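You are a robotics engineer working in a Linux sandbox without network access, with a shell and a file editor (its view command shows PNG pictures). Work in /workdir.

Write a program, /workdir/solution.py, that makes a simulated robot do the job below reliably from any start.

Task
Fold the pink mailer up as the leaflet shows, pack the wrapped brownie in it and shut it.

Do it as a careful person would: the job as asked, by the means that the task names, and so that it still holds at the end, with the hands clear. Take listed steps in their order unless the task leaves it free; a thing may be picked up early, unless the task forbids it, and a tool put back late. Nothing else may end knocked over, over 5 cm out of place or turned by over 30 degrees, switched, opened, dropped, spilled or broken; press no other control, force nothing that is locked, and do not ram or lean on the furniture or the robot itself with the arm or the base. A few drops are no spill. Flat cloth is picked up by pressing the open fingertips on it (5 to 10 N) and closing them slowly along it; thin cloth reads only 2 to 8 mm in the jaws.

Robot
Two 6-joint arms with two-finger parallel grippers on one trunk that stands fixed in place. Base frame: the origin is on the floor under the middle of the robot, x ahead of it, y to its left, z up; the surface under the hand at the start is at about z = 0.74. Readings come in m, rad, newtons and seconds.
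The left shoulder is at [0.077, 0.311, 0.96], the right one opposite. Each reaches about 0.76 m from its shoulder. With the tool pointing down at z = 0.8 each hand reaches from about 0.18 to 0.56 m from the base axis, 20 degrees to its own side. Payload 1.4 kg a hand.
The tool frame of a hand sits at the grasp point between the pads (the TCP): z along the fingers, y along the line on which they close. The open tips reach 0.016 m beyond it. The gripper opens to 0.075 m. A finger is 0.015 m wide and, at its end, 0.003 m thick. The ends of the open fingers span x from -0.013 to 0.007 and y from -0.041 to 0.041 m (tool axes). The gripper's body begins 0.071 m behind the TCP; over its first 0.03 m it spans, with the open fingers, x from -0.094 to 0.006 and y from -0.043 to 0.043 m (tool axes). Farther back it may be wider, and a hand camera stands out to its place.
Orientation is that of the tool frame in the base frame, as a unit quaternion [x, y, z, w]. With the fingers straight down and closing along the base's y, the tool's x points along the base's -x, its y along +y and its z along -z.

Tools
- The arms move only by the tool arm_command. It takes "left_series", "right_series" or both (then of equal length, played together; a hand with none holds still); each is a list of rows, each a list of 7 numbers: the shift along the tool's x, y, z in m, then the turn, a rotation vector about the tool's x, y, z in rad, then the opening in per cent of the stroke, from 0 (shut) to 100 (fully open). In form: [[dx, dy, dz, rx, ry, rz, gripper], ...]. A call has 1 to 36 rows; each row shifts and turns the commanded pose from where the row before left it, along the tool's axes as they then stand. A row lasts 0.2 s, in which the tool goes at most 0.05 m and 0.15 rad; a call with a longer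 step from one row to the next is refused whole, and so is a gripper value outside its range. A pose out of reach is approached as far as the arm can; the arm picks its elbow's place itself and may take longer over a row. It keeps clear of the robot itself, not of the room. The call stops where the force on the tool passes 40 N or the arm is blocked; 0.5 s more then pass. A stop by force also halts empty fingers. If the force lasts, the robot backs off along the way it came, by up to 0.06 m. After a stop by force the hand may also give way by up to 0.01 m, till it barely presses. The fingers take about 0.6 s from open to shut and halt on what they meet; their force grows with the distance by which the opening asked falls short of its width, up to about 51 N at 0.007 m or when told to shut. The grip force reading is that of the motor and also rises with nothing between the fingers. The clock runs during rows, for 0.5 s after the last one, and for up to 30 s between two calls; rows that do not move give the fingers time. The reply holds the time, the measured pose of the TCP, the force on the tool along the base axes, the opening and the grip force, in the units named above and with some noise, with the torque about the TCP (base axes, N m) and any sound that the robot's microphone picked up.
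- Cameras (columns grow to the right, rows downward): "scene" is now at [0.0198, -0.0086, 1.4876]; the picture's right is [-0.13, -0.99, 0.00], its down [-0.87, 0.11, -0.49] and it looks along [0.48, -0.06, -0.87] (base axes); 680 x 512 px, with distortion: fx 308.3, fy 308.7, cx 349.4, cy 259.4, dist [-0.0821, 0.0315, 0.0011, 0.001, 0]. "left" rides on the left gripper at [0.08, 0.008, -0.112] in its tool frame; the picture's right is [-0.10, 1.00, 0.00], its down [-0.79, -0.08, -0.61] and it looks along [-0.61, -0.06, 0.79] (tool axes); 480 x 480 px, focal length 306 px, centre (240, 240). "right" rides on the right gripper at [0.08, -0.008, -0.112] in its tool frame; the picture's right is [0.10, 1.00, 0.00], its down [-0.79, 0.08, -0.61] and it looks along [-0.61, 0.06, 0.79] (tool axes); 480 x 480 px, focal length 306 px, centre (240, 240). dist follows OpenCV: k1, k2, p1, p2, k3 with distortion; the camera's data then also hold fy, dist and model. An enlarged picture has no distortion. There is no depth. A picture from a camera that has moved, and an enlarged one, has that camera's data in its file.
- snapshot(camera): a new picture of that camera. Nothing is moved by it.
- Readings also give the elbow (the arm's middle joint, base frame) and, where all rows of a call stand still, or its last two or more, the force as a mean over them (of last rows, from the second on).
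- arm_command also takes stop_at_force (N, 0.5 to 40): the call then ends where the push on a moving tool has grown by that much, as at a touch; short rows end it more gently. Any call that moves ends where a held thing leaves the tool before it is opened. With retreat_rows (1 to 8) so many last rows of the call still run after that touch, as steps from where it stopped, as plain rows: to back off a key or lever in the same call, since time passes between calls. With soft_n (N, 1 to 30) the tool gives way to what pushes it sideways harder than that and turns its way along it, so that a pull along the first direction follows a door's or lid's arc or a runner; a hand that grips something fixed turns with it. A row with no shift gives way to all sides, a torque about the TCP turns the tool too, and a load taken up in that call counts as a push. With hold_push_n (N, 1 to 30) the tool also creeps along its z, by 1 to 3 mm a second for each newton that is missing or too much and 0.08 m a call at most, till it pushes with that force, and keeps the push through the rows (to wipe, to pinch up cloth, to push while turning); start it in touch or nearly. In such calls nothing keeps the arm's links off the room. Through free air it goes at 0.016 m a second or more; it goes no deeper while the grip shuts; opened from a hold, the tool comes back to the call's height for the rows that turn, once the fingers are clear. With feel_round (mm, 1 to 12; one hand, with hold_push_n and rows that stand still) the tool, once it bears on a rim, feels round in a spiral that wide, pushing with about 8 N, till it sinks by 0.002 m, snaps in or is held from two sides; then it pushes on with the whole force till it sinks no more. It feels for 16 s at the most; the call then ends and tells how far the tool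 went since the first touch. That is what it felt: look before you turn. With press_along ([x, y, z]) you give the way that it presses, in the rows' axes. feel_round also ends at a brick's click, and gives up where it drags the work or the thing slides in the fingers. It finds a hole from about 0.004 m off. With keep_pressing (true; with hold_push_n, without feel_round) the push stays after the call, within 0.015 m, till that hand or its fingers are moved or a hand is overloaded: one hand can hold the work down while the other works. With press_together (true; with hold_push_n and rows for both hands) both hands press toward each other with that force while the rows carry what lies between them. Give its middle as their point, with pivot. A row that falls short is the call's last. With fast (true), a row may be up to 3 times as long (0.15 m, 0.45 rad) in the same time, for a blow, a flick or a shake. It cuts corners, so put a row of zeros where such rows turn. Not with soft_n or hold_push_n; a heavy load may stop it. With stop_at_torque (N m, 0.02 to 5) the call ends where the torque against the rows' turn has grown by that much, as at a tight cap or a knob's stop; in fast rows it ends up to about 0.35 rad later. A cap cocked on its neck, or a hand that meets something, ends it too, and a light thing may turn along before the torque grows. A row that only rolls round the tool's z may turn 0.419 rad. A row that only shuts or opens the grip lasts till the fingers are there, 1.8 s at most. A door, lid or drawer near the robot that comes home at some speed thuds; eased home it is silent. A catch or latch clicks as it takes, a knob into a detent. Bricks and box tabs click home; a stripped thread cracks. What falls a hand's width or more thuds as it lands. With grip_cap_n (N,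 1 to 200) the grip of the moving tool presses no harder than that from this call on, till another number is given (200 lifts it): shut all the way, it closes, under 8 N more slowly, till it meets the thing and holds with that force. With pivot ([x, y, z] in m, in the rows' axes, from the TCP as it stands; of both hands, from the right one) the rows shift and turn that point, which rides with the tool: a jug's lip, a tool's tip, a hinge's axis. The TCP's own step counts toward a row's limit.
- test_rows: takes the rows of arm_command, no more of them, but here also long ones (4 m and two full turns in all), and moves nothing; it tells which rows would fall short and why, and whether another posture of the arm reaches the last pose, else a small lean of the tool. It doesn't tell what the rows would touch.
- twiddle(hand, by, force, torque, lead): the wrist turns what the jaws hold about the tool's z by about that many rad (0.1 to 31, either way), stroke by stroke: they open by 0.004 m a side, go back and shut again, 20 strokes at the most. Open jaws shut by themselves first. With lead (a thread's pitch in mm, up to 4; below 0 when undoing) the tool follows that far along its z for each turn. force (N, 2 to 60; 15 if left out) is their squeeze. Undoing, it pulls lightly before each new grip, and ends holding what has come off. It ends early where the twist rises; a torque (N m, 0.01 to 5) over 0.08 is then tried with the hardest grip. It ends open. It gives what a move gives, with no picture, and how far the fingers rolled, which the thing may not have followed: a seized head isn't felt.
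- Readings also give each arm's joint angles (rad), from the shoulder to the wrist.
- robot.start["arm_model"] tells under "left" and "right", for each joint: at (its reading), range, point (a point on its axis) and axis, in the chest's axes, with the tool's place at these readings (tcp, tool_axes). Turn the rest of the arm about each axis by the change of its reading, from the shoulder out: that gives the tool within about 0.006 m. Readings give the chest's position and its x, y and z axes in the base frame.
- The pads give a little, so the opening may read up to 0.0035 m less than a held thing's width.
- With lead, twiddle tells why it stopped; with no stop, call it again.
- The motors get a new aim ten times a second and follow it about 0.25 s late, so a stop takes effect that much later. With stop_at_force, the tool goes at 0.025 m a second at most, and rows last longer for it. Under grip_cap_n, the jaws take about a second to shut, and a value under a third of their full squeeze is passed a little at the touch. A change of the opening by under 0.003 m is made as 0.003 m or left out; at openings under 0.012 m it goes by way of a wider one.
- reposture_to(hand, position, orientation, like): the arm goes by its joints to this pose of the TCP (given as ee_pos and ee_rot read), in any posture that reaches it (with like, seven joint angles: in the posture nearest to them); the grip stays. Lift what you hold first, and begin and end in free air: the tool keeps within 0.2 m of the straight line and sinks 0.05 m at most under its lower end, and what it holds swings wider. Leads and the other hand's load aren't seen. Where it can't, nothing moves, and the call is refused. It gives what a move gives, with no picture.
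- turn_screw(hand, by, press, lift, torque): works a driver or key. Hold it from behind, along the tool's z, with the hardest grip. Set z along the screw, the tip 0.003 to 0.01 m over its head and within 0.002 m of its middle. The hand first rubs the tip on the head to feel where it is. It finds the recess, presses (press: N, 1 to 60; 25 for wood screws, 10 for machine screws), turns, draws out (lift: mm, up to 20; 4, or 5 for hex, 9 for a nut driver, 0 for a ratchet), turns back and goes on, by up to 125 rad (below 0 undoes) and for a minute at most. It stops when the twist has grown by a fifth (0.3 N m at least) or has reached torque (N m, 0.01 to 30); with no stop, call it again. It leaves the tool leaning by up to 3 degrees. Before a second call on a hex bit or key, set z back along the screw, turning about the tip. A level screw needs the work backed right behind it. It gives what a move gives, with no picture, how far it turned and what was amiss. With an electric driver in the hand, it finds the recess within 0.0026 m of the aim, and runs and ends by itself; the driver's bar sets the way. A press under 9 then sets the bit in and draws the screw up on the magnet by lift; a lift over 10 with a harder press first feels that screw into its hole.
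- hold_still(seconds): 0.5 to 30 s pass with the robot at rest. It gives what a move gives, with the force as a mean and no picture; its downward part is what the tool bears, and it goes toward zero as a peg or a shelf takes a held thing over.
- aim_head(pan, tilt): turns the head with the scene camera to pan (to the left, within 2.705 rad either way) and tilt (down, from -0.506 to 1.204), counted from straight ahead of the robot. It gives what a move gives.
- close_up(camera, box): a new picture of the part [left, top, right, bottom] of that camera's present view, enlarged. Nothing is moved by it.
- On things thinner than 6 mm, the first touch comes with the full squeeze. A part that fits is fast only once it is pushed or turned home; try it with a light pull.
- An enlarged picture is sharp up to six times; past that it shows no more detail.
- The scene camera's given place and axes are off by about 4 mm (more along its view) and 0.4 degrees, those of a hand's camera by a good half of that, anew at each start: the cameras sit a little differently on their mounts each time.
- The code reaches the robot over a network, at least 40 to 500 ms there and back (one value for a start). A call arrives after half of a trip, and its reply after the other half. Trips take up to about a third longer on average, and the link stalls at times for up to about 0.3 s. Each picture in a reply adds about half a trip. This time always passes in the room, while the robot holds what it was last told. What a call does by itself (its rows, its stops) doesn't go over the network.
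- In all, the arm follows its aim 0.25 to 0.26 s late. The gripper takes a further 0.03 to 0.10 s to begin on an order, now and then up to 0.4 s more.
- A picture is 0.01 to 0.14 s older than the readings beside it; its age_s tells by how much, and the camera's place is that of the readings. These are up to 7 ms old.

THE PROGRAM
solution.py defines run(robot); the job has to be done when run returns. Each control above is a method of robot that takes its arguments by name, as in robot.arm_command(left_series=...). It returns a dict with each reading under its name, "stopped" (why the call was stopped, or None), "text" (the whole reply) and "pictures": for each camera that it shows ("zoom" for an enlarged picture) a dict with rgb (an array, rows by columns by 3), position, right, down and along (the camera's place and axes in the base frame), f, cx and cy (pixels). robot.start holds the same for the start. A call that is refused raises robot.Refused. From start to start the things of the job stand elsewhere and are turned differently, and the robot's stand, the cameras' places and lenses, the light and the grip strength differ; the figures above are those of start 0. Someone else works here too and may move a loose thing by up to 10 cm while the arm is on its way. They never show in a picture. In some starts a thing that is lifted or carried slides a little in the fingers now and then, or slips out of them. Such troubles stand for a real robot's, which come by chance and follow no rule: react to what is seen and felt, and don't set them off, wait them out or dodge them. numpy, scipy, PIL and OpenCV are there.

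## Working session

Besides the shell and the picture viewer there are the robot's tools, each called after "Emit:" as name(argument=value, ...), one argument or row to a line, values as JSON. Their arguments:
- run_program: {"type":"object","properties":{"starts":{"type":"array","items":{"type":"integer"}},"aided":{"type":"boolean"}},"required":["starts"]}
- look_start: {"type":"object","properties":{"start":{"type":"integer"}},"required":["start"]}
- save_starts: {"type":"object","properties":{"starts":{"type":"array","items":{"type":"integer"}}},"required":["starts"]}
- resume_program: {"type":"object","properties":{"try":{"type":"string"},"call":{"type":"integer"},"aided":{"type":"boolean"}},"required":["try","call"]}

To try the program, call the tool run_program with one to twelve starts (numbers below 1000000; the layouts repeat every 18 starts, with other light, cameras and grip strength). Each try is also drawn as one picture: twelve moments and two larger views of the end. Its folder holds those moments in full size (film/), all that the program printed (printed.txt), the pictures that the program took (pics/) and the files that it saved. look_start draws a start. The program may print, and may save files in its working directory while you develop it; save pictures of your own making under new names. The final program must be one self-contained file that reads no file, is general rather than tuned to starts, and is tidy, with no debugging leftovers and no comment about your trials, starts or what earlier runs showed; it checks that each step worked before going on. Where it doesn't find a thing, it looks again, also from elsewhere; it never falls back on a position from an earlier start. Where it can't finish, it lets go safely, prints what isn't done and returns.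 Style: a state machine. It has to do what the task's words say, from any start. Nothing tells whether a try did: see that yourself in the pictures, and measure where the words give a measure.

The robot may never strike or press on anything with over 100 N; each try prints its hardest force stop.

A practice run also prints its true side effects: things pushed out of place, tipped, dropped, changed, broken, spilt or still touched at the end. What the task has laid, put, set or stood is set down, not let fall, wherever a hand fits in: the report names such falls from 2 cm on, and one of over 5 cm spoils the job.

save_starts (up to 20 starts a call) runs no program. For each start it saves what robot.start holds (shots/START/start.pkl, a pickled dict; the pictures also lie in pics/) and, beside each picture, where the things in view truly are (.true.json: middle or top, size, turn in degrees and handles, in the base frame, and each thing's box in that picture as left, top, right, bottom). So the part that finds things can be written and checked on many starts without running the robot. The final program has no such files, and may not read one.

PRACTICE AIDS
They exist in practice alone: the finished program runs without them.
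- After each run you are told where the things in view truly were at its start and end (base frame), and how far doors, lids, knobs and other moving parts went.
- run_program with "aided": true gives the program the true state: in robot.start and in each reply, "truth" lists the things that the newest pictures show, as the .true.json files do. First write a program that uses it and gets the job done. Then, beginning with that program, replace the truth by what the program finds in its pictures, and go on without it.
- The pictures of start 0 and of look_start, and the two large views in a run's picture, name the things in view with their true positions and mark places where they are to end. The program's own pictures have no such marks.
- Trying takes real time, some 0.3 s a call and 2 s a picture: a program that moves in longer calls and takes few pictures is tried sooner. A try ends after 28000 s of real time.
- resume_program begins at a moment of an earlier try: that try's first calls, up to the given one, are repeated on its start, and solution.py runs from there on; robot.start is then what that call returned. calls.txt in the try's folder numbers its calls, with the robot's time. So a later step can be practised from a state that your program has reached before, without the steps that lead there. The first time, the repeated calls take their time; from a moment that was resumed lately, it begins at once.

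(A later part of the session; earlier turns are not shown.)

```bash
cd /workdir && cat src/c_see* src/d_mailer*
```

```text
# ---------------------------------------------------------------- pictures

TABLE_Z = 0.74
# The part of a hand camera's picture that its own open gripper hides.
GRIPPER = [(0, 290), (145, 175), (175, 175), (170, 325), (298, 335), (298, 175), (335, 175), (480, 300), (480, 480), (0, 480)]


class Picture:
    """A picture with its camera's lens and pose, and what its colours tell."""

    def __init__(self, data, gripper=False):
        self.rgb = np.ascontiguousarray(data["rgb"])
        axes = Rotation.from_matrix(np.c_[data["right"], data["down"], data["along"]]).as_matrix()
        self.pose = pose(data["position"], axes)
        self.f = np.array([data["f"], data.get("fy", data["f"])])
        self.centre = np.array([data["cx"], data["cy"]]) - 0.5
        self.dist = np.array(data["dist"]) if "dist" in data else None

        log = np.log(cv2.GaussianBlur(self.rgb.astype(np.float32), (0, 0), 0.8) + 12)
        level, red, blue = log.mean(2), log[..., 0] - log[..., 1], log[..., 2] - log[..., 1]
        grey = (red < 0.14) & (level >= np.percentile(level, 85) - 0.5)
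        if grey.sum() > 500:
            red, blue = red - np.median(red[grey]), blue - np.median(blue[grey])
        self.level = level - np.median(level[grey] if grey.sum() > 500 else level)
        self.red, self.blue = red, blue
        self.card = np.clip(red / 0.27, 0, 1) * np.clip((blue + 0.1) / 0.06, 0, 1)
        self.brown = np.clip(red / 0.2, 0, 1) * np.clip((-blue - 0.03) / 0.08, 0, 1)
        self.rosy = np.exp(level) * (np.exp(red) - 1) * np.clip((blue + 0.16) / 0.06, 0, 1)
        dark = ((self.level < -0.42) & (self.card < 0.5)).astype(np.uint8)
        self.free = 1 - cv2.dilate(cv2.erode(dark, np.ones((7, 7))), np.ones((13, 13)))   # not hidden by an arm
        if gripper:
            self.free = cv2.fillPoly(np.ones_like(dark), [np.array(GRIPPER)], 0)
            self.level *= self.free

    def pixels(self, d):
        """Where points given in the camera's axes fall."""
        xy = d[..., :2] / np.maximum(d[..., 2:], 1e-3)
        if self.dist is not None:
            k1, k2, p1, p2, k3 = self.dist
            x, y = xy[..., 0], xy[..., 1]
            r = np.minimum(x * x + y * y, 3)
            g = 1 + r * (k1 + r * (k2 + r * k3))
            xy = np.stack([x * g + 2 * p1 * x * y + p2 * (r + 2 * x * x),
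                           y * g + p1 * (r + 2 * y * y) + 2 * p2 * x * y], -1)
        return xy * self.f + self.centre

    def project(self, points):
        return self.pixels(apply(inv(self.pose), points))

    def rays(self, pixels):
        """Directions, in the camera's axes, of the pixels of a picture without distortion."""
        return np.c_[(pixels - self.centre) / self.f, np.ones(len(pixels))].astype(np.float32)


class Plan:
    """A square of a level plane as a picture shows it from above: columns along x, rows along y."""

    def __init__(self, picture, middle, half, scale, z=TABLE_Z):
        self.eye, self.scale, self.z = picture.pose[:3, 3], scale, z
        self.corner = np.asarray(middle, float)[:2] - half
        self.size = 2 * int(half / scale) + 1
        gx, gy = np.meshgrid(*(self.corner[:, None] + scale * np.arange(self.size)))
        self.source = picture.project(np.stack([gx, gy, np.full(gx.shape, z)], -1)).astype(np.float32)

    def show(self, image):
        return cv2.remap(image, self.source, None, cv2.INTER_LINEAR)

    def cells(self, points):
        """Where the camera sees these points on the plane."""
        d = points - self.eye
        return (self.eye[:2] + d[..., :2] * (self.z - self.eye[2]) / d[..., 2:] - self.corner) / self.scale

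    def paint(self, shapes):
        """Mask of what these convex shapes, given by their corners in the room, cover."""
        image = np.zeros((self.size, self.size), np.float32)
        for corners in shapes:
            cv2.fillConvexPoly(image, cv2.convexHull(np.int32(self.cells(corners) * 16)), 1, shift=4)
        return image

    def match(self, image, pattern, mask):
        """The best correlation of the image with the pattern within the mask, and the shift that gives it."""
        x, y, w, h = cv2.boundingRect(np.uint8(mask))
        weight, pattern = mask[y:y + h, x:x + w] / mask.sum(), pattern[y:y + h, x:x + w]
        pattern = pattern - (pattern * weight).sum()
        mean, square, cross = (cv2.matchTemplate(a, b, cv2.TM_CCORR) for a, b in ((image, weight), (image ** 2, weight), (image, pattern * weight)))
        _, value, _, at = cv2.minMaxLoc(cross / np.sqrt((square - mean ** 2 + 0.02) * (pattern ** 2 * weight).sum()))
        return value, (np.array(at) - (x, y)) * self.scale


def on_table(x):
    return pose([x[0], x[1], TABLE_Z], rot(Z * x[2]))


def finger_end(picture, near):
    """Pixel of the end of the dark finger that points up near the given pixel, or None."""
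    x0, y0 = int(near[0]) - 22, int(near[1]) - 28
    level = picture.rgb[y0:y0 + 64, x0:x0 + 44].max(2).astype(np.float32)
    dark = np.percentile(level[-12:], 10)
    _, labels, stats, _ = cv2.connectedComponentsWithStats((level < dark + 30).astype(np.uint8))
    k = 1 + np.argmax(stats[1:, 4] * (stats[1:, 1] + stats[1:, 3] == len(level)))
    top = stats[k, 1]
    col = int(np.nonzero(labels[top] == k)[0].mean())
    if not (5 <= top < 56 and 8 <= col <= 35):
        return None
    patch = level[top - 4:top + 5, col - 7:col + 8]
    behind = np.median(patch[:2])
    if patch[:2].std() > 8 or behind < dark + 70:
        return None
    cover = np.clip((behind - patch) / (behind - dark), 0, 1)
    cover[cover < 0.12] = 0
    middle = (cover[4:7] * np.arange(15)).sum() / cover[4:7].sum()
    return np.array([x0 + col - 7 + middle, y0 + top + 4.5 - cover[:, 5:10].sum(0).max()])


# -------------------------------------------------------------- the mailer
# Its frame: origin on the table under the middle of the floor, x to the right, y to the lid.

CARD = 0.003


def _panels():
    """name: (parent, point on the crease, axis that folds it up, outline), all in mm on the flat blank."""
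    def whole(half):
        return half + [(-u, v) for u, v in half[::-1]]

    def flip(outline, su, sv):
        return [(su * u, sv * v) for u, v in outline][::su * sv]

    panels = {
        "floor": (None, (0, 0), X, whole([(85.2, -56.5), (88.3, -56.5), (88.3, 56.5), (85.2, 56.5)])),
        "front": ("floor", (0, -56.5), -X, whole([(3.7, -104.6), (7.4, -107.1), (10.4, -114.5), (85.2, -114.5), (85.2, -56.5)])),
        "back": ("floor", (0, 56.5), X, whole([(85.2, 56.5), (85.2, 114.5), (77.2, 114.5)])),
        "lid": ("back", (0, 114.5), X, whole([(77.2, 114.5), (77.2, 116.5), (77.2, 217.3), (77.2, 223.8), (72.2, 223.8)])),
        "tuck": ("lid", (0, 223.8), X, whole([(72.2, 223.8), (72.2, 256), (70.7, 263.6), (66.4, 270.1), (60, 274.5), (52, 276)])),
    }
    ear = [(85.2, 59.6), (134, 59.6), (137.4, 63.2), (137.4, 96.4), (112.6, 110.4), (85.2, 112.5)]
    wing = [(77.2, 116.5), (84.6, 117.6), (92, 121.2), (98.6, 126.8), (112.6, 143), (126, 163.5), (126, 200.4), (77.2, 217.3)]
    outer = [(88.3, -56.5), (93, -57.8), (146.3, -57.8), (146.3, -53.6), (146.3, 53.6), (146.3, 57.8), (93, 57.8), (88.3, 56.5)]
    top = [(146.3, -53.6), (153, -53.4), (153, 53.4), (146.3, 53.6)]
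    inner = [(153, -53.4), (209, -51.2), (209, -40), (212, -39), (212, -20), (209, -19),
             (209, 19), (212, 20), (212, 39), (209, 40), (209, 51.2), (153, 53.4)]
    for side, s in (("right", 1), ("left", -1)):
        panels[side + " front ear"] = ("front", (85.2 * s, 0), -Y * s, flip(ear, s, -1))
        panels[side + " back ear"] = ("back", (85.2 * s, 0), -Y * s, flip(ear, s, 1))
        panels[side + " wing"] = ("lid", (77 * s, 0), -Y * s, flip(wing, s, 1))
        panels[side + " outer"] = ("floor", (88.3 * s, 0), -Y * s, flip(outer, s, 1))
        panels[side + " top"] = (side + " outer", (146.3 * s, 0), -Y * s, flip(top, s, 1))
        panels[side + " inner"] = (side + " top", (153 * s, 0), -Y * s, flip(inner, s, 1))
    return panels


PANELS = _panels()
NAMES = list(PANELS)
SLOTS = [[(a, c), (a, d), (b, d), (b, c)] for a, b in ((79.4, 83.8), (-83.8, -79.4)) for c, d in ((17.8, 41.6), (-41.6, -17.8))]


def fold(angles):
    """Each panel's move from the flat blank, in the mailer's frame, for {name: degrees}."""
    moves = {None: np.eye(4)}
    for name, (parent, (u, v), axis, _) in PANELS.items():
        moves[name] = moves[parent] @ turn_about(np.array([u * MM, v * MM, CARD / 2]), axis * angles.get(name, 0) * DEG)
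    return moves


def panels_at(place, angles):
    """The moves of all panels as one array, for a mailer whose frame is at place."""
    moves = fold(angles)
    return place @ np.array([moves[name] for name in NAMES])


def outlines(place, angles):
    return [apply(T, np.c_[PANELS[name][3], np.full(len(PANELS[name][3]), 1.5)] * MM)
            for name, T in zip(NAMES, panels_at(place, angles))]


def _shapes():
    """A map of each panel at 0.25 mm (0 none, 1 near a crease, 2 near a cut), and points along its rim."""
    def draw(outline, holes, corner, size):
        mask = np.zeros(size[::-1], np.uint8)
        for corners, value in [(outline, 1)] + [(hole, 0) for hole in holes]:
            cv2.fillPoly(mask, [np.int32((np.array(corners) - corner) * 64)], value, shift=4)
        return mask

    maps, rim = [], []
    for k, (name, (*_, outline)) in enumerate(PANELS.items()):
        holes = SLOTS if name == "floor" else []
        corner = np.min(outline, 0) - 2
        size = np.int32((np.max(outline, 0) + 2 - corner) * 4)
        joined = [n for n in NAMES if PANELS[n][0] == name or PANELS[name][0] == n]
        others = sum(draw(PANELS[n][3], [], corner, size) for n in joined)
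        own = draw(outline, holes, corner, size)
        to_cut = cv2.distanceTransform(np.uint8(own + others > 0), cv2.DIST_L2, 3)
        to_rim = cv2.distanceTransform(own, cv2.DIST_L2, 3)
        maps.append((corner * MM, own * np.uint8(1 + (to_cut <= to_rim + 2))))
        for corners in map(np.array, [outline] + holes):
            for a, b in zip(corners, np.roll(corners, -1, 0)):
                count = int(np.linalg.norm(b - a) / 4)
                rim += [[k, *(a + t * (b - a)) * MM, w, *unit(b - a), 0]
                        for t in (np.arange(count) + 0.5) / max(count, 1) for w in (0, CARD)]
    rim = np.array(rim)
    return maps, rim[:, 0].astype(int), rim[:, 1:4], rim[:, 4:]


MAPS, RIM_PANEL, RIM, RIM_WAY = _shapes()


def cast(panels, rays, which=range(len(NAMES)), behind=None):
    """Depth and colour (1 face, 0.25 cut edge, 0 none) that rays meet, for panels given in the camera's axes."""
    depth, colour = (np.full(len(rays), 9.0), np.zeros(len(rays))) if behind is None else map(np.copy, behind)
    for k in which:
        (corner, cells), T = MAPS[k], inv(panels[k]).astype(np.float32)
        eye, d = T[:3, 3], T[:3, :3] @ rays.T
        for n, w in enumerate(np.linspace(0, CARD, 3)[::-1 if eye[2] > 0 else 1]):
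            t = np.float32(w - eye[2]) / (d[2] + 1e-9)
            col, row = (eye[:2, None] + t * d[:2] - corner[:, None]) * 4000 + 0.5
            near = np.nonzero((t > 0) & (t < depth) & (col >= 0) & (row >= 0) & (col < cells.shape[1]) & (row < cells.shape[0]))[0]
            kind = cells[row[near].astype(int), col[near].astype(int)]
            hit, kind = near[kind > 0], kind[kind > 0]
            depth[hit], colour[hit] = t[hit], np.where((kind == 2) & (n > 0), 0.25, 1)
    return depth, colour


def fit_edges(picture, layout, x, spread, reach, skip=()):
    """Fit x so that the card's edges fall on the picture's; layout(x) gives the panels in the camera's axes.

    Returns x, the count of edge points that were met, and the count of those in view.
    """
    start, x, prior = np.array(x, float), np.array(x, float), np.asarray(spread, float) ** -2.0

    def project(panels, k, points):
        return picture.pixels(np.einsum("nij,nj->ni", panels[k, :3, :3], points) + panels[k, :3, 3])

    for far in reach:
        panels = layout(x)
        at = project(panels, RIM_PANEL, RIM)
        along = project(panels, RIM_PANEL, RIM + 1e-4 * RIM_WAY) - at
        across = along[:, ::-1] * [1, -1] / (np.linalg.norm(along, axis=1)[:, None] + 1e-12)
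        fall = cast(panels, picture.rays(at - 1.2 * across))[1] - cast(panels, picture.rays(at + 1.2 * across))[1]
        inside = ((at > 4) & (at < np.array(picture.card.shape[::-1]) - 5)).all(1)
        use = np.nonzero((np.abs(fall) > 0.5) & inside & ~np.isin(RIM_PANEL, skip))[0]
        if len(use) < 20:
            return x, 0, len(use)
        at, out = at[use], across[use] * np.sign(fall[use])[:, None]
        t = np.arange(-far - 2, far + 2.1, 0.5)
        line = (at[:, None] + t[:, None] * out[:, None]).astype(np.float32)
        profile = cv2.remap(picture.card if far > 5 else picture.rosy, line, None, cv2.INTER_LINEAR, borderMode=cv2.BORDER_REPLICATE)
        if far <= 5:
            profile /= profile.max(1, keepdims=True).clip(10)
        free = cv2.remap(picture.free, line, None, cv2.INTER_NEAREST)[:, 2:-2]
        drop = (profile[:, :-4] - profile[:, 4:]) * free
        k = np.clip((drop * np.exp(-0.5 * (t[2:-2] / far) ** 2)).argmax(1), 1, drop.shape[1] - 2)
        a, b, c = (drop[np.arange(len(use)), k + j] for j in (-1, 0, 1))
        offset = t[k + 2] + 0.5 * np.clip(0.5 * (a - c) / np.minimum(a - 2 * b + c, -1e-6), -1, 1)
        in_view = free[:, free.shape[1] // 2] > 0
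        seen = in_view & (b > 0.16)
        J = np.stack([((project(layout(x + e), RIM_PANEL[use], RIM[use]) - at) * out).sum(1) / 1e-5 for e in 1e-5 * np.eye(len(x))], 1)
        step = np.zeros(len(x))
        for n in range(8):
            w = seen / (1 + ((offset - J @ step) * (1 + 0.5 * n) / (far + 3)) ** 2) ** 2 / far
            step = np.linalg.solve((J.T * w) @ J + np.diag(prior), (J.T * w) @ offset + prior * (start - x))
        x += step
    return x, int((seen & (np.abs(offset - J @ step) < 1.6)).sum()), int(in_view.sum())


def carried(name):
    """Numbers of a panel and of all that hang on it."""
    return [NAMES.index(name)] + [k for n in NAMES if PANELS[n][0] == name for k in carried(n)]


class Mailer:
    """Where the mailer lies (x, y, turn) and how far each crease is folded (degrees)."""

    def __init__(self, x, angles=None):
        self.x = np.array(x, float)
        self.angles = {**dict.fromkeys(NAMES[1:], 0.0), **(angles or {})}
        self.met, self.wrong = 0, 1                   # shares of its edges that a picture bore out, and of its area that it did not

    @property
    def frame(self):
        return on_table(self.x)

    @property
    def corners(self):
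        return np.concatenate(outlines(self.frame, self.angles))

    def __getitem__(self, name):
        return self.angles[name]

    def search(self, picture, turns):
        """Find it anywhere on the table, at one of these turns."""
        plan = Plan(picture, (0.42, 0.05), 0.75, 0.005)
        card, best = plan.show(picture.card), (-1, None)
        for turn in turns:
            inside = plan.paint(outlines(on_table([*self.x[:2], turn]), self.angles))
            value, shift = plan.match(card, inside, cv2.dilate(inside, np.ones((9, 9))))
            if value > best[0]:
                best = value, np.r_[self.x[:2] + shift, turn]
        self.x = best[1]

    def fit(self, picture, unknown, reach):
        """Fit it to an enlarged picture; the creases named in unknown may stand at any angle."""
        camera = inv(picture.pose)
        rows, cols = np.nonzero(picture.free[::3, ::3])
        rays, card = picture.rays(np.c_[cols, rows] * 3.0), picture.card[rows * 3, cols * 3]

        def refine(names, reach, skip=()):
            def layout(x):
                return panels_at(camera @ on_table(x), {**self.angles, **dict(zip(names, x[3:]))})

            x, met, in_view = fit_edges(picture, layout, np.r_[self.x, [self[n] for n in names]],
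                                        [0.02, 0.02, 0.1] + [3] * len(names), reach, skip)
            self.x, self.met = x[:3], met / max(in_view, 60)
            self.angles.update(zip(names, x[3:]))

        unsure = [k for name in unknown for k in carried(name)]
        refine([], reach, unsure)
        for name in unknown:
            moving = carried(name)
            still = cast(panels_at(camera @ self.frame, self.angles), rays, set(range(len(NAMES))) - set(moving))
            tries = np.arange(-30 if "ear" in name else -6 if "wing" in name else 0, 121, 2.5 if len(moving) < 4 else 1.5)
            if name == "back":                        # lying and standing, it looks much the same from above
                tries = tries[np.abs(tries - self[name]) < 45]
            wrong = [((cast(panels_at(camera @ self.frame, {**self.angles, name: t}), rays, moving, still)[1] - card) ** 2).sum()
                     for t in tries]
            self.angles[name] = float(tries[np.argmin(wrong + 0.2 * np.abs(tries - self[name]))])
        refine([n for n in self.angles if n in unknown or abs(self[n]) > 0.5 or n == "lid"], (8, 5, 3, 3))
        colour = cast(panels_at(camera @ self.frame, self.angles), rays)[1]
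        self.wrong = (np.abs(colour - card) > 0.8).sum() / max((colour == 1).sum(), 1)

    def locate_camera(self, picture, shift, turn, reach):
        """The pose from which a picture of the flat blank was truly taken, or None."""
        def camera(x):
            return pose(picture.pose[:3, 3] + x[:3], rot(x[3:]) @ picture.pose[:3, :3])

        panels = panels_at(self.frame, self.angles)
        x, met, in_view = fit_edges(picture, lambda x: inv(camera(x)) @ panels, np.zeros(6), [shift] * 3 + [turn] * 3, reach)
        return camera(x) if met > max(60, 0.7 * in_view) else None


# --------------------------------------------------- the brownie, the table

BROWNIE = np.array([0.105, 0.052, 0.028])
BAND = 0.042


def block(place, length, width, height):
    """Corners of a block that stands at place."""
    return apply(place, list(itertools.product((-length / 2, length / 2), (-width / 2, width / 2), (0, height))))


def match_brownie(picture, middle, half, scale, turns):
    """Score and place (x, y, turn) of the best match, near middle, for two dark brown ends about a pale band."""
    length, width, height = BROWNIE
    plan = Plan(picture, middle, half, scale, TABLE_Z + height)
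    image, best = plan.show(np.clip(picture.level, -0.7, 0.6) - 0.3 * picture.brown), (-1, None)
    for turn in turns:
        place = on_table([*middle[:2], turn])
        body = plan.paint([block(place, *BROWNIE)])
        top, band = (plan.paint([block(place @ pose(Z * height), n, width, 0)]) for n in (length, BAND))
        mask = cv2.dilate(body, np.ones((2 * int(0.008 / scale) + 1,) * 2)) - body * (1 - top)
        value, shift = plan.match(image, 1.5 * band - top, mask)
        if value > best[0]:
            best = value, np.r_[middle[:2] + shift, turn]
    return best


class Table:
    """How far each spot of the table is from its edges and from the other things on it."""

    def __init__(self, picture, shapes):
        """shapes: those of the job's things, which do not count."""
        self.plan = Plan(picture, (0.45, 0), 0.6, 0.003)
        level = self.plan.show(picture.level)
        detail = cv2.GaussianBlur(level, (0, 0), 0.8) - cv2.GaussianBlur(level, (0, 0), 2)      # soft shadows have none
        own = cv2.dilate(self.plan.paint(shapes), np.ones((7, 7))) > 0
        edges = cv2.morphologyEx(np.uint8(np.abs(detail) > 0.018), cv2.MORPH_CLOSE, np.ones((3, 3))) * ~own
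        _, labels, stats, _ = cv2.connectedComponentsWithStats(edges)
        _, labels = cv2.connectedComponents(np.uint8((edges == 0) | (stats[labels, 4] < 150)), connectivity=4)
        self.clear = labels == np.bincount(labels[own]).argmax()
        self.view, self.pink = picture, np.uint8(picture.card > 0.4)
        for corners in shapes:
            hull = cv2.convexHull(np.int32(picture.project(corners)))
            cv2.polylines(cv2.fillConvexPoly(self.pink, hull, 0), [hull], True, 0, 9)
        self.pink = cv2.dilate(cv2.erode(self.pink, np.ones((3, 3))), np.ones((5, 5)))

    def other_pink(self, picture):
        """Mask of what else is pink in an enlarged picture from the same place."""
        rows, cols = np.indices(picture.card.shape)
        source = self.view.project(apply(picture.pose, picture.rays(np.c_[cols.ravel(), rows.ravel()])))
        return cv2.remap(self.pink, np.float32(source).reshape(*rows.shape, 2), None, cv2.INTER_NEAREST)

    def room(self, without=()):
        """A function that tells how near points come to anything, these further shapes included."""
        clear = self.clear & (self.plan.paint(without) == 0)
        distance = cv2.distanceTransform(np.uint8(clear), cv2.DIST_L2, 5) * self.plan.scale

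        def nearest(points):
            cols, rows = np.clip((points[:, :2] - self.plan.corner) / self.plan.scale + 0.5, 0, self.plan.size - 1).astype(int).T
            return distance[rows, cols].min()
        return nearest


class Eyes:
    """The scene camera, and what it has shown of the mailer, the brownie and the table."""

    def __init__(self, robot):
        self.robot = robot
        self.fix = np.eye(4)                          # from the camera's given pose to its true one
        self.mailer = Mailer((0.4, 0, 0))
        self.pan = self.view = self.zoom = self.brownie = self.table = None

    def picture(self, reply, name):
        picture = Picture(reply["pictures"][name])
        picture.pose = self.fix @ picture.pose
        return picture

    def face(self, pan=0.0):
        """Take a plain picture with the head turned so."""
        if pan != self.pan:
            self.robot.aim_head(pan=pan, tilt=1.12)
        self.pan, self.view = pan, self.picture(self.robot.snapshot(camera="scene"), "scene")

    def close_up(self, points, margin):
        """An enlarged picture of these points, with so many of the plain picture's pixels around them."""
        at, size = self.view.project(points), np.array(self.view.card.shape[::-1])
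        half = size * min(0.5, ((np.ptp(at, axis=0) / 2 + margin) / size).max())
        middle = np.clip((at.min(0) + at.max(0)) / 2, half, size - half)
        return self.picture(self.robot.close_up(camera="scene", box=np.r_[middle - half, middle + half].tolist()), "zoom")

    def fit_mailer(self, guess, unknown):
        self.zoom, fits = self.close_up(guess.corners, 14), []
        if self.table:
            self.zoom.free *= 1 - self.table.other_pink(self.zoom)
        for reach in ((6,), (24, 16, 10)):
            fits.append(Mailer(guess.x, guess.angles))
            fits[-1].fit(self.zoom, unknown, reach)
            if fits[-1].met > 0.72:
                break
        return max(fits, key=lambda fit: fit.met)

    def find_mailer(self):
        """Look for the flat blank all over the table; tells whether it was found."""
        self.mailer.search(self.view, np.arange(-180, 180, 4) * DEG)
        self.mailer = self.fit_mailer(self.mailer, [])
        return self.mailer.met > 0.5

    def measure(self, *guesses):
        """See where the mailer is, and how the creases of the best of these guesses stand; returns how far it has moved."""
        before, guesses = self.mailer, guesses or [{}]
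        fits = [self.fit_mailer(Mailer(before.x, {**before.angles, **guess}), list(guess)) for guess in guesses]
        for turns in (np.arange(-40, 41, 4), np.arange(44, 320, 6)):
            if any(fit.met > 0.5 and fit.wrong < 0.25 for fit in fits):
                break
            self.face()
            for guess in guesses:
                moved = Mailer(before.x, {**before.angles, **guess})
                moved.search(self.view, before.x[2] + turns * DEG)
                fits.append(self.fit_mailer(moved, list(guess)))
        found = max(fits, key=lambda fit: fit.met - fit.wrong)
        require(found.met > 0.4, "the mailer cannot be made out")
        self.mailer = found
        return np.linalg.norm((found.x - before.x) * [1, 1, 0.1])

    def brownie_near(self, x, half=0.1):
        """Look closely for the brownie near x; tells whether it is there."""
        picture = self.close_up(block(on_table(x), *[2 * half] * 2, 0), 0)
        _, x = match_brownie(picture, x, half, 0.002, np.arange(0, 180, 6) * DEG)
        score, x = match_brownie(picture, x, 0.09, 0.001, x[2] + np.arange(-4.5, 5, 1.5) * DEG)
        if score > 0.6:
            self.brownie = x
        return score > 0.6

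    def find_brownie(self):
        """Look for it all over the table; tells whether it was found."""
        for _ in range(4):
            _, x = match_brownie(self.view, np.array([0.45, -0.05]), 0.5, 0.004, np.arange(0, 180, 10) * DEG)
            if self.brownie_near(x):
                return True
            cv2.circle(self.view.level, np.int32(self.view.project(np.r_[x[:2], TABLE_Z])).tolist(), 25, 0, -1)
        return False

    def true_up(self):
        """Correct the camera's distance and tilt by the flat blank, whose size is known."""
        true = self.mailer.locate_camera(self.zoom, 0.005, 0.005, (5, 3, 3))
        if true is not None:
            self.fix = true @ inv(self.zoom.pose) @ self.fix

    def map_table(self):
        self.face()
        self.table = Table(self.view, outlines(self.mailer.frame, self.mailer.angles) + [block(on_table(self.brownie), *BROWNIE)])
```

```bash
cd /workdir && head -c 29000 src/e_job*
```

```text
# ------------------------------------------------------------ working on it
# Places on the mailer are in mm and are given for the right hand; the left hand gets their mirror image.
# A hand's lean is (out, near, spin) in degrees: its body leans out to its own side and near to the robot,
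# and spin turns its camera from the robot's side to its own side.

SQUARE = -90 * DEG
FLAT_PLACE = np.array([0.33, 0, SQUARE])              # here the hands reach the flat lid
WORK_PLACE = np.array([0.39, 0, SQUARE])              # and here they have room in front of the front wall
# Place and lean of the hand for each calibration picture.
VIEWS = [((70, -20, 150), (10, 10, 0)), ((60, 20, 90), (0, 0, 70)), ((90, 30, 70), (45, 0, 0)), ((-10, 0, 90), (25, 0, 90)),
         ((120, 0, 90), (20, 0, -40)), ((30, -60, 80), (10, -15, 10)), ((40, -70, 110), (35, 35, -20)),
         ((110, -60, 70), (50, -10, 40)), ((20, 40, 100), (15, 30, 30)), ((0, -50, 70), (5, 0, 0))]
# Spots at which a finger can press on the flat blank.
PRESS_SPOTS = {name: [(u * MM, v * MM, CARD) for u in range(-190, 191, 10) for v in range(-100, 261, 10)
                      if cv2.pointPolygonTest(np.float32(outline), (u, v), True) > 12] for name, (*_, outline) in PANELS.items()}
SLIDING = 0.38                                        # friction of the card on the table
GENTLE = 4                                            # N of grip that leave no dent in the brownie
WEIGHT = 1.0                                          # N, of the brownie
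LOCKED, CURLED, RAISED, FLAT = (90, 81, 99), (48, 50, 48), (45, 8, 8), (0, 0, 0)      # the three creases of a side wall
SHUT, AJAR = {"lid": 90, "tuck": 90}, {"lid": 50, "tuck": 56}
ON_WALL, ON_LID = (38, 0, 90), (60, 0, 90)            # leans for pinching the front wall and the standing lid
UPRIGHT = 88                                          # degrees of the back wall at which a side wall rolls freely
SETBACKS = 10
ramp = np.interp


def leaning(arm, out, near, spin):
    return rot(X * arm.side * out * DEG) @ rot(-Y * near * DEG) @ rot(Z * arm.side * spin * DEG) @ facing(-Z, -X)


def edge_on(out, near):
    """This lean, spun so that the finger's end lies level: a corner of it would dig into the card."""
    return out, near, -np.arctan2(np.sin(near * DEG), np.tan(out * DEG)) / DEG


def on(name, point, angles):
    """Where a point of the flat blank goes when the creases are folded so."""
    return apply(fold(angles)[name], np.array(point) * MM) / MM


def turned(name, direction, angles):
    return fold(angles)[name][:3, :3] @ np.array(direction, float)


def side(arm, angles):
    return {f"{arm.name} {crease}": angle for crease, angle in zip(("outer", "top", "inner"), angles)}


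def backed(T, distance):
    return T @ pose(-Z * distance * MM)


class Bench:
    """The robot at the table, and the small skills that the job's steps are made of."""

    def __init__(self, robot):
        self.robot, self.hands, self.eyes = robot, Hands(robot), Eyes(robot)
        self.left, self.right = self.hands.both
        self.in_hand = None                           # the brownie's pose in the right hand

    @property
    def mailer(self):
        return self.eyes.mailer

    @property
    def walls_up(self):
        return min(self.mailer["back"], self.mailer["front"]) > 82.5

    def at(self, arm, point, lean, gap=0):
        """Pose with a finger's end at this point: the outer finger of this gap, or the inner one of a gap below 0."""
        place = pose(np.array(point) * [arm.side, 1, 1] * MM, rot(-Z * SQUARE) @ leaning(arm, *lean))
        return self.mailer.frame @ place @ pose(Y * arm.side * gap / 2 * MM)

    def along(self, arm, direction):
        return self.mailer.frame[:3, :3] @ (np.array(direction, float) * [arm.side, 1, 1])

    def beside(self, arm, T, shift):
        """T, shifted in the mailer's axes, and swung to point as much more ahead as the wrist needs."""
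        T = shifted(T, self.along(arm, shift) * MM)
        swung = (turn_about(T[:3, 3], -Z * arm.side * swing * DEG) @ T for swing in range(0, 31, 5))
        return next((S for S in swung if arm.solve(S) is not None), T)

    def lag(self, arm):
        """By how many mm the fingertips have fallen short of their goal."""
        return np.linalg.norm(arm.goal[:3, 3] - arm.tip[:3, 3]) / MM

    def go(self, arm, *steps):
        self.hands.move({arm: list(steps)})

    def glide(self, arm, *steps):
        self.hands.glide({arm: list(steps)})

    def place(self, arm, *steps):
        self.hands.place({arm: list(steps)})

    def leave(self, arm, shift):
        """Stop pushing and move off."""
        self.go(arm, Step(rows=2), Step(self.beside(arm, arm.goal, shift)))

    def let_go(self, arm, opening, distance=90):
        """Stop pushing, open, and draw back along the fingers, as far as the arm can."""
        self.go(arm, Step(arm.tip, rows=2))
        self.hands.grip(arm, opening)
        ends = (backed(arm.goal, back) for back in range(distance, 0, -15))
        self.go(arm, Step(next((T for T in ends if arm.nearest(T, arm.q) is not None), None)))

    def park(self, *arms, out=0.33):
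        """Move out sideways, then to where the hands hide nothing."""
        paths = {}
        for arm in arms:
            x, y, z = arm.goal[:3, 3]
            aside = pose([min(x, 0.45), -arm.side * max(-arm.side * y, 0.22), max(z, TABLE_Z + 0.13)], leaning(arm, 20, 15, 0))
            rest = pose([0.27, -out * arm.side, TABLE_Z + 0.19], leaning(arm, 0, 0, 0))
            paths[arm] = [Step(aside, 25), Step(rest, 35)] if z < TABLE_Z + 0.18 else [Step(rest, 35)]
        self.hands.move(paths)

    def look_for(self, what, find):
        """Look ahead, then with the head turned and the hands drawn aside, till find() has it."""
        for pan in (0, -0.35, 0.35, 0):
            self.eyes.face(pan)
            found = find()
            if pan:
                self.eyes.face()
            if found:
                return
            self.park(*self.hands.both, out=0.44 if pan <= 0 else 0.33)
        raise Trouble(f"the {what} is not to be seen")

    def hand_picture(self, arm):
        picture = Picture(self.robot.snapshot(camera=arm.name)["pictures"][arm.name], gripper=True)
        arm.refine(arm.q, picture.pose @ inv(arm.mount), 30)
        picture.pose = arm.camera
        return picture

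    def measure_lid(self):
        """See how the lid and its tuck stand. That takes a look from the side, through the right hand's camera."""
        guesses = {"lid": 0, "tuck": min(self.mailer["tuck"], AJAR["tuck"])}, AJAR, SHUT
        self.eyes.measure(*guesses)
        self.glide(self.right, Step(self.at(self.right, (145, 0, 215), (44, 0, 90)), 25, OPEN), Step())
        picture = self.hand_picture(self.right)
        self.park(self.right)
        fits = [Mailer(self.mailer.x, {**self.mailer.angles, **guess}) for guess in guesses]
        for fit in fits:
            fit.fit(picture, ["lid", "tuck"], (8, 5))
        best = max(fits, key=lambda fit: fit.met - fit.wrong)
        require(best.met > 0.4, "the lid cannot be made out")
        self.mailer.angles.update({name: best[name] for name in SHUT})

    def hold_down(self, arm, point, lean, force, above=60):
        """Press the flat card onto the table with shut fingers."""
        self.go(arm, Step(self.at(arm, (*point, above), lean), 30, 0))
        self.glide(arm, Step(self.at(arm, (*point, 11), lean), 15))
        self.go(arm, Step(self.at(arm, (*point, 3), lean), 4), Step(push=-force * Z, rows=2))
        require(self.eyes.measure({"back": self.mailer["back"]}) < 0.018, "the mailer is not where it was")

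    def pinch(self, arm, point, lean, opening):
        """Take a standing panel between the fingers."""
        target = self.at(arm, point, lean)
        self.go(arm, Step(backed(target, 85), 25, opening))
        self.glide(arm, Step(target, 15))
        self.hands.grip(arm, 0)
        require(arm.gap > 1.2, "the fingers missed the card")

    def calibrate(self, arms, views):
        """Learn the arms' errors from their own cameras' views of the flat blank; tells whether it lay still."""
        middle = on_table([np.clip(self.mailer.x[0], 0.34, 0.4), np.clip(self.mailer.x[1], -0.05, 0.1), SQUARE])
        before = {arm: arm.terms for arm in arms}
        for arm in arms:
            seen, ends = [], ([], [])
            for point, lean in views:
                target = pose(apply(middle, np.array(point) * [arm.side, 1, 1] * MM), leaning(arm, *lean))
                if not arm.reaches(target):
                    continue
                self.glide(arm, Step(target, 25, OPEN), Step())
                picture = self.hand_picture(arm)
                camera = self.mailer.locate_camera(picture, 0.01, 0.1, (40, 30, 20, 14, 8, 5, 3, 3))
                if camera is not None and np.linalg.norm(camera[:3, 3] - picture.pose[:3, 3]) < 0.035:
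                    seen.append((arm.q, arm.way, camera))
                    arm.calibrate(seen)
                for found, corner in zip(ends, TIP_CORNERS):
                    found.append(finger_end(picture, picture.pixels(apply(inv(arm.mount), corner))))
            arm.find_tips(picture, [[end for end in found if end is not None] for found in ends])
            arm.known = len(seen) if seen and arm.calibrate(seen) < 0.002 else 0
            self.park(arm)
        if self.eyes.measure() > 0.002:
            for arm in arms:
                arm.terms, arm.known = before[arm], 0
                arm.goal = arm.tip
        return all(arm.known >= 0.6 * len(views) for arm in arms)

    def short_of_leaflet(self, x):
        """This place for the flat blank, or as much nearer the robot as keeps its lid off what stands behind."""
        room, edge = self.eyes.table.room(), RIM[RIM_PANEL == NAMES.index("tuck")]
        places = [x - X * back for back in np.arange(0, 0.06, 0.003)]
        return next((p for p in places if room(apply(on_table(p), edge)) > 0.006), places[-1])

    def drag_to(self, target):
        """Slide and turn the blank, stage by stage, under a finger of each hand."""
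        for _ in range(10):
            miss = target - self.mailer.x
            miss[2] = (miss[2] + np.pi) % (2 * np.pi) - np.pi
            if (np.abs(miss) < [0.009, 0.015, 5.5 * DEG]).all():
                return
            goal = self.mailer.x + miss / max(1, abs(miss[2]) / (28 * DEG), np.linalg.norm(miss[:2]) / 0.16)
            self.drag(self.short_of_leaflet(goal) if self.mailer["back"] < 30 else goal)
            self.eyes.measure()
        raise Trouble("the blank does not follow the fingers")

    def drag(self, goal, force=12):
        def pressing(arm, point):
            lean = ramp(-point[1] * arm.side, [0.14, 0.38], [42, 12]), ramp(point[0], [0.28, 0.34, 0.5], [-12, 0, 20])
            return pose(point, leaning(arm, *edge_on(*lean)))

        start, end, half = (on_table(x) for x in (self.mailer.x, goal, (self.mailer.x + goal) / 2))
        moves = fold(self.mailer.angles)
        spots = np.array([spot for name, spots in PRESS_SPOTS.items() if moves[name][2, 2] > 0.99 for spot in spots])
        strokes = {}
        for arm in self.hands.both:
            ideal = [np.clip(half[0, 3] - 0.01, 0.31, 0.42), min(half[1, 3] - 0.145 * arm.side, 0.36), TABLE_Z]
            for spot in sorted(spots, key=lambda spot: np.linalg.norm(apply(half, spot) - ideal)):
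                strokes[arm] = [pressing(arm, apply(frame, spot)) for frame in (start, end)]
                if all(arm.reaches(T) and T[0, 3] > 0.285 for T in strokes[arm]):
                    break
            else:
                raise Trouble("the blank is out of reach")
        self.hands.move({arm: [Step(backed(a, 70), 30, 0)] for arm, (a, _) in strokes.items()})
        self.hands.glide({arm: [Step(shifted(a, 0.01 * Z), 15)] for arm, (a, _) in strokes.items()})
        self.hands.move({arm: [Step(a, 4), Step(push=-force * Z, rows=2)] for arm, (a, _) in strokes.items()})
        rows = int(max(np.linalg.norm(b[:3, 3] - a[:3, 3]) for a, b in strokes.values()) / 0.008) + 1
        paths = {}
        for arm, (a, b) in strokes.items():
            way = unit(b[:3, 3] - a[:3, 3] + 1e-9)
            pull, b = force * (SLIDING * way - Z), shifted(b, 0.004 * way)
            paths[arm] = [Step(push=pull, rows=2), Step(b, 8, push=pull, rows=rows), Step(push=-force * Z, rows=2),
                          Step(rows=2), Step(backed(b, 70))]
        self.hands.move(paths)
        self.mailer.x = np.array(goal)

    def strayed(self, distance, degrees):
        return (np.abs(self.mailer.x - WORK_PLACE) > [distance, 1.2 * distance, degrees * DEG]).any()

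    def slide_back(self, arm):
        """Slide the box, which this hand holds, back to where the work is done, if it has strayed."""
        if self.strayed(0.009, 4):
            push, moved = arm.push, on_table(WORK_PLACE) @ inv(self.mailer.frame) @ arm.tip
            self.go(arm, Step(moved, 6, push=-Z), Step(push=-Z, rows=2), Step(push=push, rows=2))
            self.mailer.x = WORK_PLACE.copy()
            self.eyes.measure()

    def scoop(self, arm, name, edge, lift):
        """Push an open finger against a flat flap's edge, and bend the flap up with this force till it stays up."""
        flap, own = "right " + name, f"{arm.name} {name}"

        def on_edge(angle, shift=(0, 0, 0)):
            return self.at(arm, on(flap, (*edge, 0.5), {flap: angle}) + shift - under * np.array([0.5, 0, 1]), lean, OPEN)

        def push(angle, inward, upward):
            return self.along(arm, turned(flap, (-inward, 0, upward), {flap: angle}))

        for more, down in ((0, 3.5), (1.5, 5), (0.5, 2), (2.5, 4), (1.5, 6), (3, 3)):
            if self.mailer[own] > 9:
                break
            now = max(self.mailer[own], 0)
            under = on(flap, (*edge, 0), {flap: now})[2]      # room for the finger's end under the edge
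            lean = ramp(under, [1.5, 3], [10, 28]), ramp(self.mailer.x[0] + edge[1] * MM, [0.47, 0.52], [0, 8]), 0
            force = (5 + 1.3 * lift + more) * ramp(under, [1.5, 3], [1, 0.7])
            self.go(arm, Step(on_edge(now, (10, 0, 45)), 30, OPEN))
            self.place(arm, Step(on_edge(now, (6 + under, 0, 6.5)), 12))
            down = ramp(under, [1.5, 3], [down, 2])
            self.go(arm, Step(on_edge(now, (6 + under, 0, -0.5)), 3, push=-(down + 1) * Z, rows=3),
                    Step(on_edge(now, (-2, 0, -0.5)), 3, push=push(now, 1 + down / 2, -down)),
                    Step(on_edge(now), 3, push=push(now, force, -down), rows=3), Step(push=push(now, force, -1.5)))
            self.go(arm, *[Step(on_edge(t), 10, push=push(t, force * ramp(t, [22, 43], [1, 0.65]), ramp(t - now, [0, 15], [0, lift])))
                           for t in np.linspace(now, 43, 7)[1:]])
            self.go(arm, Step(rows=2), Step(self.beside(arm, arm.goal, (20, 0, 12)), 10),
                    Step(self.at(arm, (edge[0] + 90, min(edge[1], 140), 80), (20, 15, 0), OPEN)))
            self.eyes.measure({own: 16})
        require(self.mailer[own] > 9, f"the {name} does not come up")

    def fold_ears(self, arm):
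        for which in ("front", "back"):
            self.fold_ear(arm, which)

    def fold_ear(self, arm, which):
        """Fold an ear in, and so much farther that it springs back to about square."""
        name, ear = f"{arm.name} {which} ear", f"right {which} ear"

        def step(angle, force):
            angles = {"front": 90, "back": self.mailer["back"], ear: angle}
            if which == "back":
                lean = [ramp(angle, [-35, 20, 90, 135], marks) for marks in ((45, 45, 45, 15), (8, 30, 30, 45), (0, 0, 0, 30))]
            else:
                lean = ramp(angle, [130, 165], [60, 65]), 3, 0
            point = on(ear, (123, 78 if which == "back" else -78, ramp(angle, [90, 165], [-4, -1])), angles)
            return Step(self.at(arm, point, lean), 12, 0, self.along(arm, turned(ear, (0, 0, force), angles)))

        for force in (1.1, 2, 3):
            if self.mailer[name] > 76:
                break
            first = min(self.mailer[name], 70) - 28
            near = self.beside(arm, step(first, 0).pose, (50, 0, 25))
            self.go(arm, Step(self.beside(arm, near, (20, -40 if which == "back" else 0, 15)), 25, 0), Step(near))
            self.glide(arm, step(first, 0))
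            self.go(arm, *[step(angle, force) for angle in np.r_[np.linspace(first, 90, 9)[1:], np.linspace(90, 165, 7)[1:]]])
            self.go(arm, *[step(angle, max(0, angle - 90) / 70) for angle in np.linspace(165, 70, 7)[1:]])
            self.leave(arm, (70, 0, 30))
            self.eyes.measure({"back": self.mailer["back"], f"{arm.name} front ear": 88, name: 88})
        require(self.mailer[name] > 76, f"the {name} does not stay in")

    def get_under_side(self, arm, holder):
        """Tilt the box with the holding hand, so that shut fingers get under the flat side flap."""
        name, lean, level = arm.name + " outer", (57, 15, 0), holder.goal
        self.go(arm, Step(self.at(arm, (235, -25, 40), lean), 25, 0))
        self.glide(arm, Step(self.at(arm, (228, -35, 4), lean), 10))
        tilt = turn_about(apply(self.mailer.frame, [-0.088 * arm.side, 0, 0]), -self.mailer.frame[:3, 1] * arm.side * 7 * DEG)
        self.go(holder, Step(rows=2), Step(shifted(tilt @ level, 0.003 * Z), 4, rows=4), Step(rows=2))
        self.go(arm, Step(self.at(arm, (185, -25, 4), lean), 8))
        self.go(holder, Step(level, 4, rows=4), Step(push=-5 * Z, rows=2))
        self.eyes.measure({"back": UPRIGHT, "front": 89, name: max(self.mailer[name], 8)})
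        require(self.walls_up and holder.gap > 1.2, "the walls have slipped from the hand")
        require(self.mailer[name] > 3, "the side flap did not come up")

    def roll_side(self, arm, holder):
        """Raise a side wall and roll its inner half over the ears, between the open fingers."""
        def step(outer, over):
            top = ramp(over, [0, 26, 113, 159, 180], [0, 13, 99, 99, 70])
            angles = {"right outer": outer, "right top": top, "right inner": over - top}
            point = on("right inner", (ramp(over, [30, 90], [185, 199]), -5, -1.5), angles)
            reach = point - on("right outer", (123.8, -5, -0.7), angles)      # from where the other finger bears
            out, gap = min(60, np.arctan2(reach[2], -reach[0]) / DEG), np.linalg.norm(reach)
            if over < 60:
                out, gap = ramp(outer, [0, 45], [57, 60]), ramp(outer + over, [40, 110], [0, 58])
            if out < -4:
                out, gap = -4, (60 - point[2]) * 0.07 - reach[0]
            point[2] = max(point[2], 4)
            push = turned("right inner", (0, 0, ramp(over, [10, 25, 90, 150, 165], [1.2, 3, 2.2, 2.2, 0])), angles)
            push = push * [ramp(over, [90, 115], [1, 0]), 1, 1] - Z * ramp(over, [105, 120, 150, 162], [0, 3, 3, 0])
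            return Step(self.at(arm, point, (out, ramp(outer, [0, 60], [15, 30]), 0), -gap), 8, gap, self.along(arm, push))

        def raising(outer):
            if curl < 45:
                return step(outer, max(curl, min(8, outer / 2)))
            angles = {"right outer": outer}               # once it is curled, only the outer half is pushed
            return Step(self.at(arm, on("right outer", (126, -5, -1.5), angles), (ramp(outer, [50, 90], [62, 42]), 30, 0), OPEN), 8, OPEN,
                        self.along(arm, turned("right outer", (0, 0, ramp(outer - first, [0, 20], [0, 4.5])), angles)))

        outer, top, inner = (self.mailer[name] for name in side(arm, LOCKED))
        first, curl = (0, 0) if outer < 20 else (outer - 14, max(top + inner - 15, 0))
        if outer < 20:
            self.get_under_side(arm, holder)
        else:
            entry = raising(first)
            self.go(arm, Step(backed(entry.pose, 70), 25, entry.grip))
            self.glide(arm, Step(entry.pose, 10, entry.grip))
        self.go(arm, *map(raising, np.linspace(first, 90, 10)), *[step(90, over) for over in range(20, 91, 10) if over > curl])
        self.go(arm, *[step(90, max(over, curl)) for over in range(100, 151, 10)])
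        require(self.lag(arm) < 22, "the side wall does not roll over")
        self.go(arm, *[step(90, over) for over in (156, 162, 168, 174, 180, 180)])

    def lock_side(self, arm):
        """Clamp the rolled wall and rock the hand inward: that draws the inner half down, till its tabs click into the floor."""
        before, push = self.hands.clicks, self.along(arm, (5.5, 0, -10))
        for out in (5, 7, 0, 7, -2, 7):
            self.go(arm, Step(self.at(arm, (85, 2, 20), (out, 32, 0)), 6, min(arm.grip, 18), rows=2), Step(rows=2))
            self.hands.grip(arm, 0)
            require(5 < arm.gap < 17, "the side wall is not between the fingers")
            rocked = turn_about(arm.tip[:3, 3], -self.mailer.frame[:3, 1] * arm.side * (out + 6) * DEG) @ arm.tip
            self.go(arm, Step(arm.tip, push=-10 * Z, rows=2), Step(rocked, 8, push=push), Step(push=push, rows=2))
            self.go(arm, Step(arm.tip, rows=2))
            self.hands.grip(arm, 20)
            if self.hands.clicks > before:
                self.mailer.angles.update(side(arm, LOCKED))
                return
        raise Trouble("the tabs did not click")

    def take_brownie(self, tilts):
        """Grip it gently, the hand tilted along it by one of these angles; returns its pose in the hand."""
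        arm, place = self.right, on_table(self.eyes.brownie)
        ways = sorted((place, place @ pose(R=rot(Z * np.pi))), key=lambda T: -T[:2, 0].sum())      # its camera away from the box, if it can
        for tilt, lying in itertools.product(tilts, ways):
            grasp = lying @ pose([-0.004, 0, 0.011], facing(-Z, -X) @ rot(-Y * tilt * DEG))
            if arm.reaches(grasp) and arm.reaches(backed(grasp, 70)):
                break
        else:
            raise Trouble("the brownie is out of reach")
        self.place(arm, Step(backed(grasp, 75), 25, OPEN), Step(backed(grasp, 42), 15))
        score, x = match_brownie(self.hand_picture(arm), self.eyes.brownie, 0.12, 0.002, self.eyes.brownie[2] + np.arange(-24, 25, 4) * DEG)
        require(score > 0.45 and (np.abs(x - self.eyes.brownie) < [0.012, 0.012, 13 * DEG]).all(), "the brownie is not where it was")
        self.glide(arm, Step(grasp, 10))
        self.hands.grip(arm, 38, GENTLE)
        require(self.holds_brownie, "the fingers missed the brownie")
        self.in_hand, arm.load = inv(grasp) @ lying, WEIGHT

    @property
    def holds_brownie(self):
        return self.right.grip == 38 and 47 < self.right.gap < 58

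    def set_brownie(self, x, height):
        """Carry it at this height to x and set it down."""
        arm = self.right
        ends = [on_table(x + Z * turn) @ inv(self.in_hand) for turn in (0, np.pi)]
        end = min(ends, key=lambda T: (not arm.reaches(T), np.linalg.norm(gap6(arm.goal, T)[3:])))
        self.go(arm, Step(shifted(arm.goal, Z * (end[2, 3] + height - arm.goal[2, 3])), 8), Step(shifted(end, Z * height), 15))
        require(self.holds_brownie, "the brownie slipped")
        self.place(arm, Step(shifted(end, 0.004 * Z), 8))
        self.go(arm, Step(end, 3), Step(rows=2))
        self.hands.grip(arm, OPEN, GENTLE)
        self.go(arm, Step(backed(end, 70), 15))
        self.hands.grip(arm, OPEN)

    def bear_on(self, arm, step, stages, force, most, others=lambda value: {}, within=2.5):
        """Follow step(value, force) stage by stage, bearing on the card as hard as it needs; returns that force."""
        for values in stages:
            self.hands.move({arm: [step(value, force) for value in values], **others(values[-1])})
            direction = unit(step(values[-1], 2).push - step(values[-1], 1).push)
            while True:
                behind = (arm.goal[:3, 3] - arm.tip[:3, 3]) @ direction
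                more = 0.7 * arm.stiffness(direction) * behind
                if behind < within * MM or force == most:
                    force = float(np.clip(force + more, 0.5, most))
                    break
                force = min(force + max(more, 0.8), most)
                self.go(arm, *[step(values[-1], force)] * 2)
            require(behind < 0.015, "the card does not give way")
        return force

    def on_tuck(self, arm, lid, tuck, force, forward=0):
        """The near finger pushing on the tuck, and the far one, behind the lid, pushing that forward."""
        angles, lean = {"back": 90, "lid": lid, "tuck": tuck}, (42, ramp(tuck, [0, 112], [0, -6]), 90)
        depth = ramp(tuck, [20, 70], [268, 259]) - ramp(lid, [0, 15, 27], [0, 2, 5.5])
        point = on("tuck", (-15, depth, -ramp(tuck, [0, 60, 90, 110], [7, 4.5, 4, 3])), angles)
        gap = ramp(tuck, [0, 88, 96, 112], [30, 41, 41, 38.5])
        push = turned("tuck", force * Z, angles) + turned("lid", forward * Z, angles)
        return Step(self.at(arm, point, lean, -gap), 8, gap, self.along(arm, push))

    def lid_at(self, lid):
        return self.mailer.frame @ fold({"back": 90, "lid": lid})["lid"]

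    def on_lid(self, arm, lid, near, gap, force):
        """The far finger on the lid, near its front edge."""
        point = on("lid", (-15, 192, -3.5), {"back": 90, "lid": lid})
        return Step(self.at(arm, point, (42, near, 90), gap), 6, gap, force * self.lid_at(lid)[:3, 2])

    def squeeze_wing(self, arm):
        """Fold a wing right over onto the lid, so that it springs back to a little past square."""
        def step(angle):
            angles = {"back": 90, "right wing": angle}
            point = on("right wing", (ramp(angle, [90, 150], [116, 110]), 170, 0), angles) + Y * ramp(angle, [0, 70, 110], [4, 2.5, 0])
            gap = max(ramp(angle, [110, 140], [70, 58.5]) - point[1], 4)
            push = turned("right wing", (0, 0, ramp(angle, [0, 12], [0, 2.1])), angles)
            push *= ramp(angle, [140, 165], [1, 0]), ramp(angle, [110, 135], [1, 0]), 1
            return Step(self.at(arm, point, (ramp(angle, [60, 150], [60, 77]), 0, 90), -gap), 8, gap, self.along(arm, push))

        self.go(arm, Step(self.at(arm, (150, 60, 135), ON_LID), grip=8), Step(self.at(arm, (145, 72, 130), ON_LID)))
        self.glide(arm, step(-12))
        self.mailer.angles[arm.name + " wing"] = 103
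        self.go(arm, *map(step, np.linspace(0, 90, 10)))
        self.go(arm, *map(step, np.linspace(100, 165, 8)))
        self.hands.grip(arm, 0)
        require(4 < arm.gap < 12, f"the {arm.name} wing is not between the fingers")
        self.mailer.angles[arm.name + " wing"] = 172

    def release_wing(self, arm):
        self.hands.grip(arm, 12)
        self.go(arm, Step(self.at(arm, (46, 60, 114), (75, 0, 90), 66), 8, 66), Step(self.at(arm, (100, 62, 122), (68, 0, 90), 66), 12),
                Step(self.at(arm, (150, 58, 130), ON_LID, 66)))
        self.mailer.angles[arm.name + " wing"] = 103
```

```bash
cd /workdir && tail -c +29001 src/e_job*
```

```text
(no output)
```

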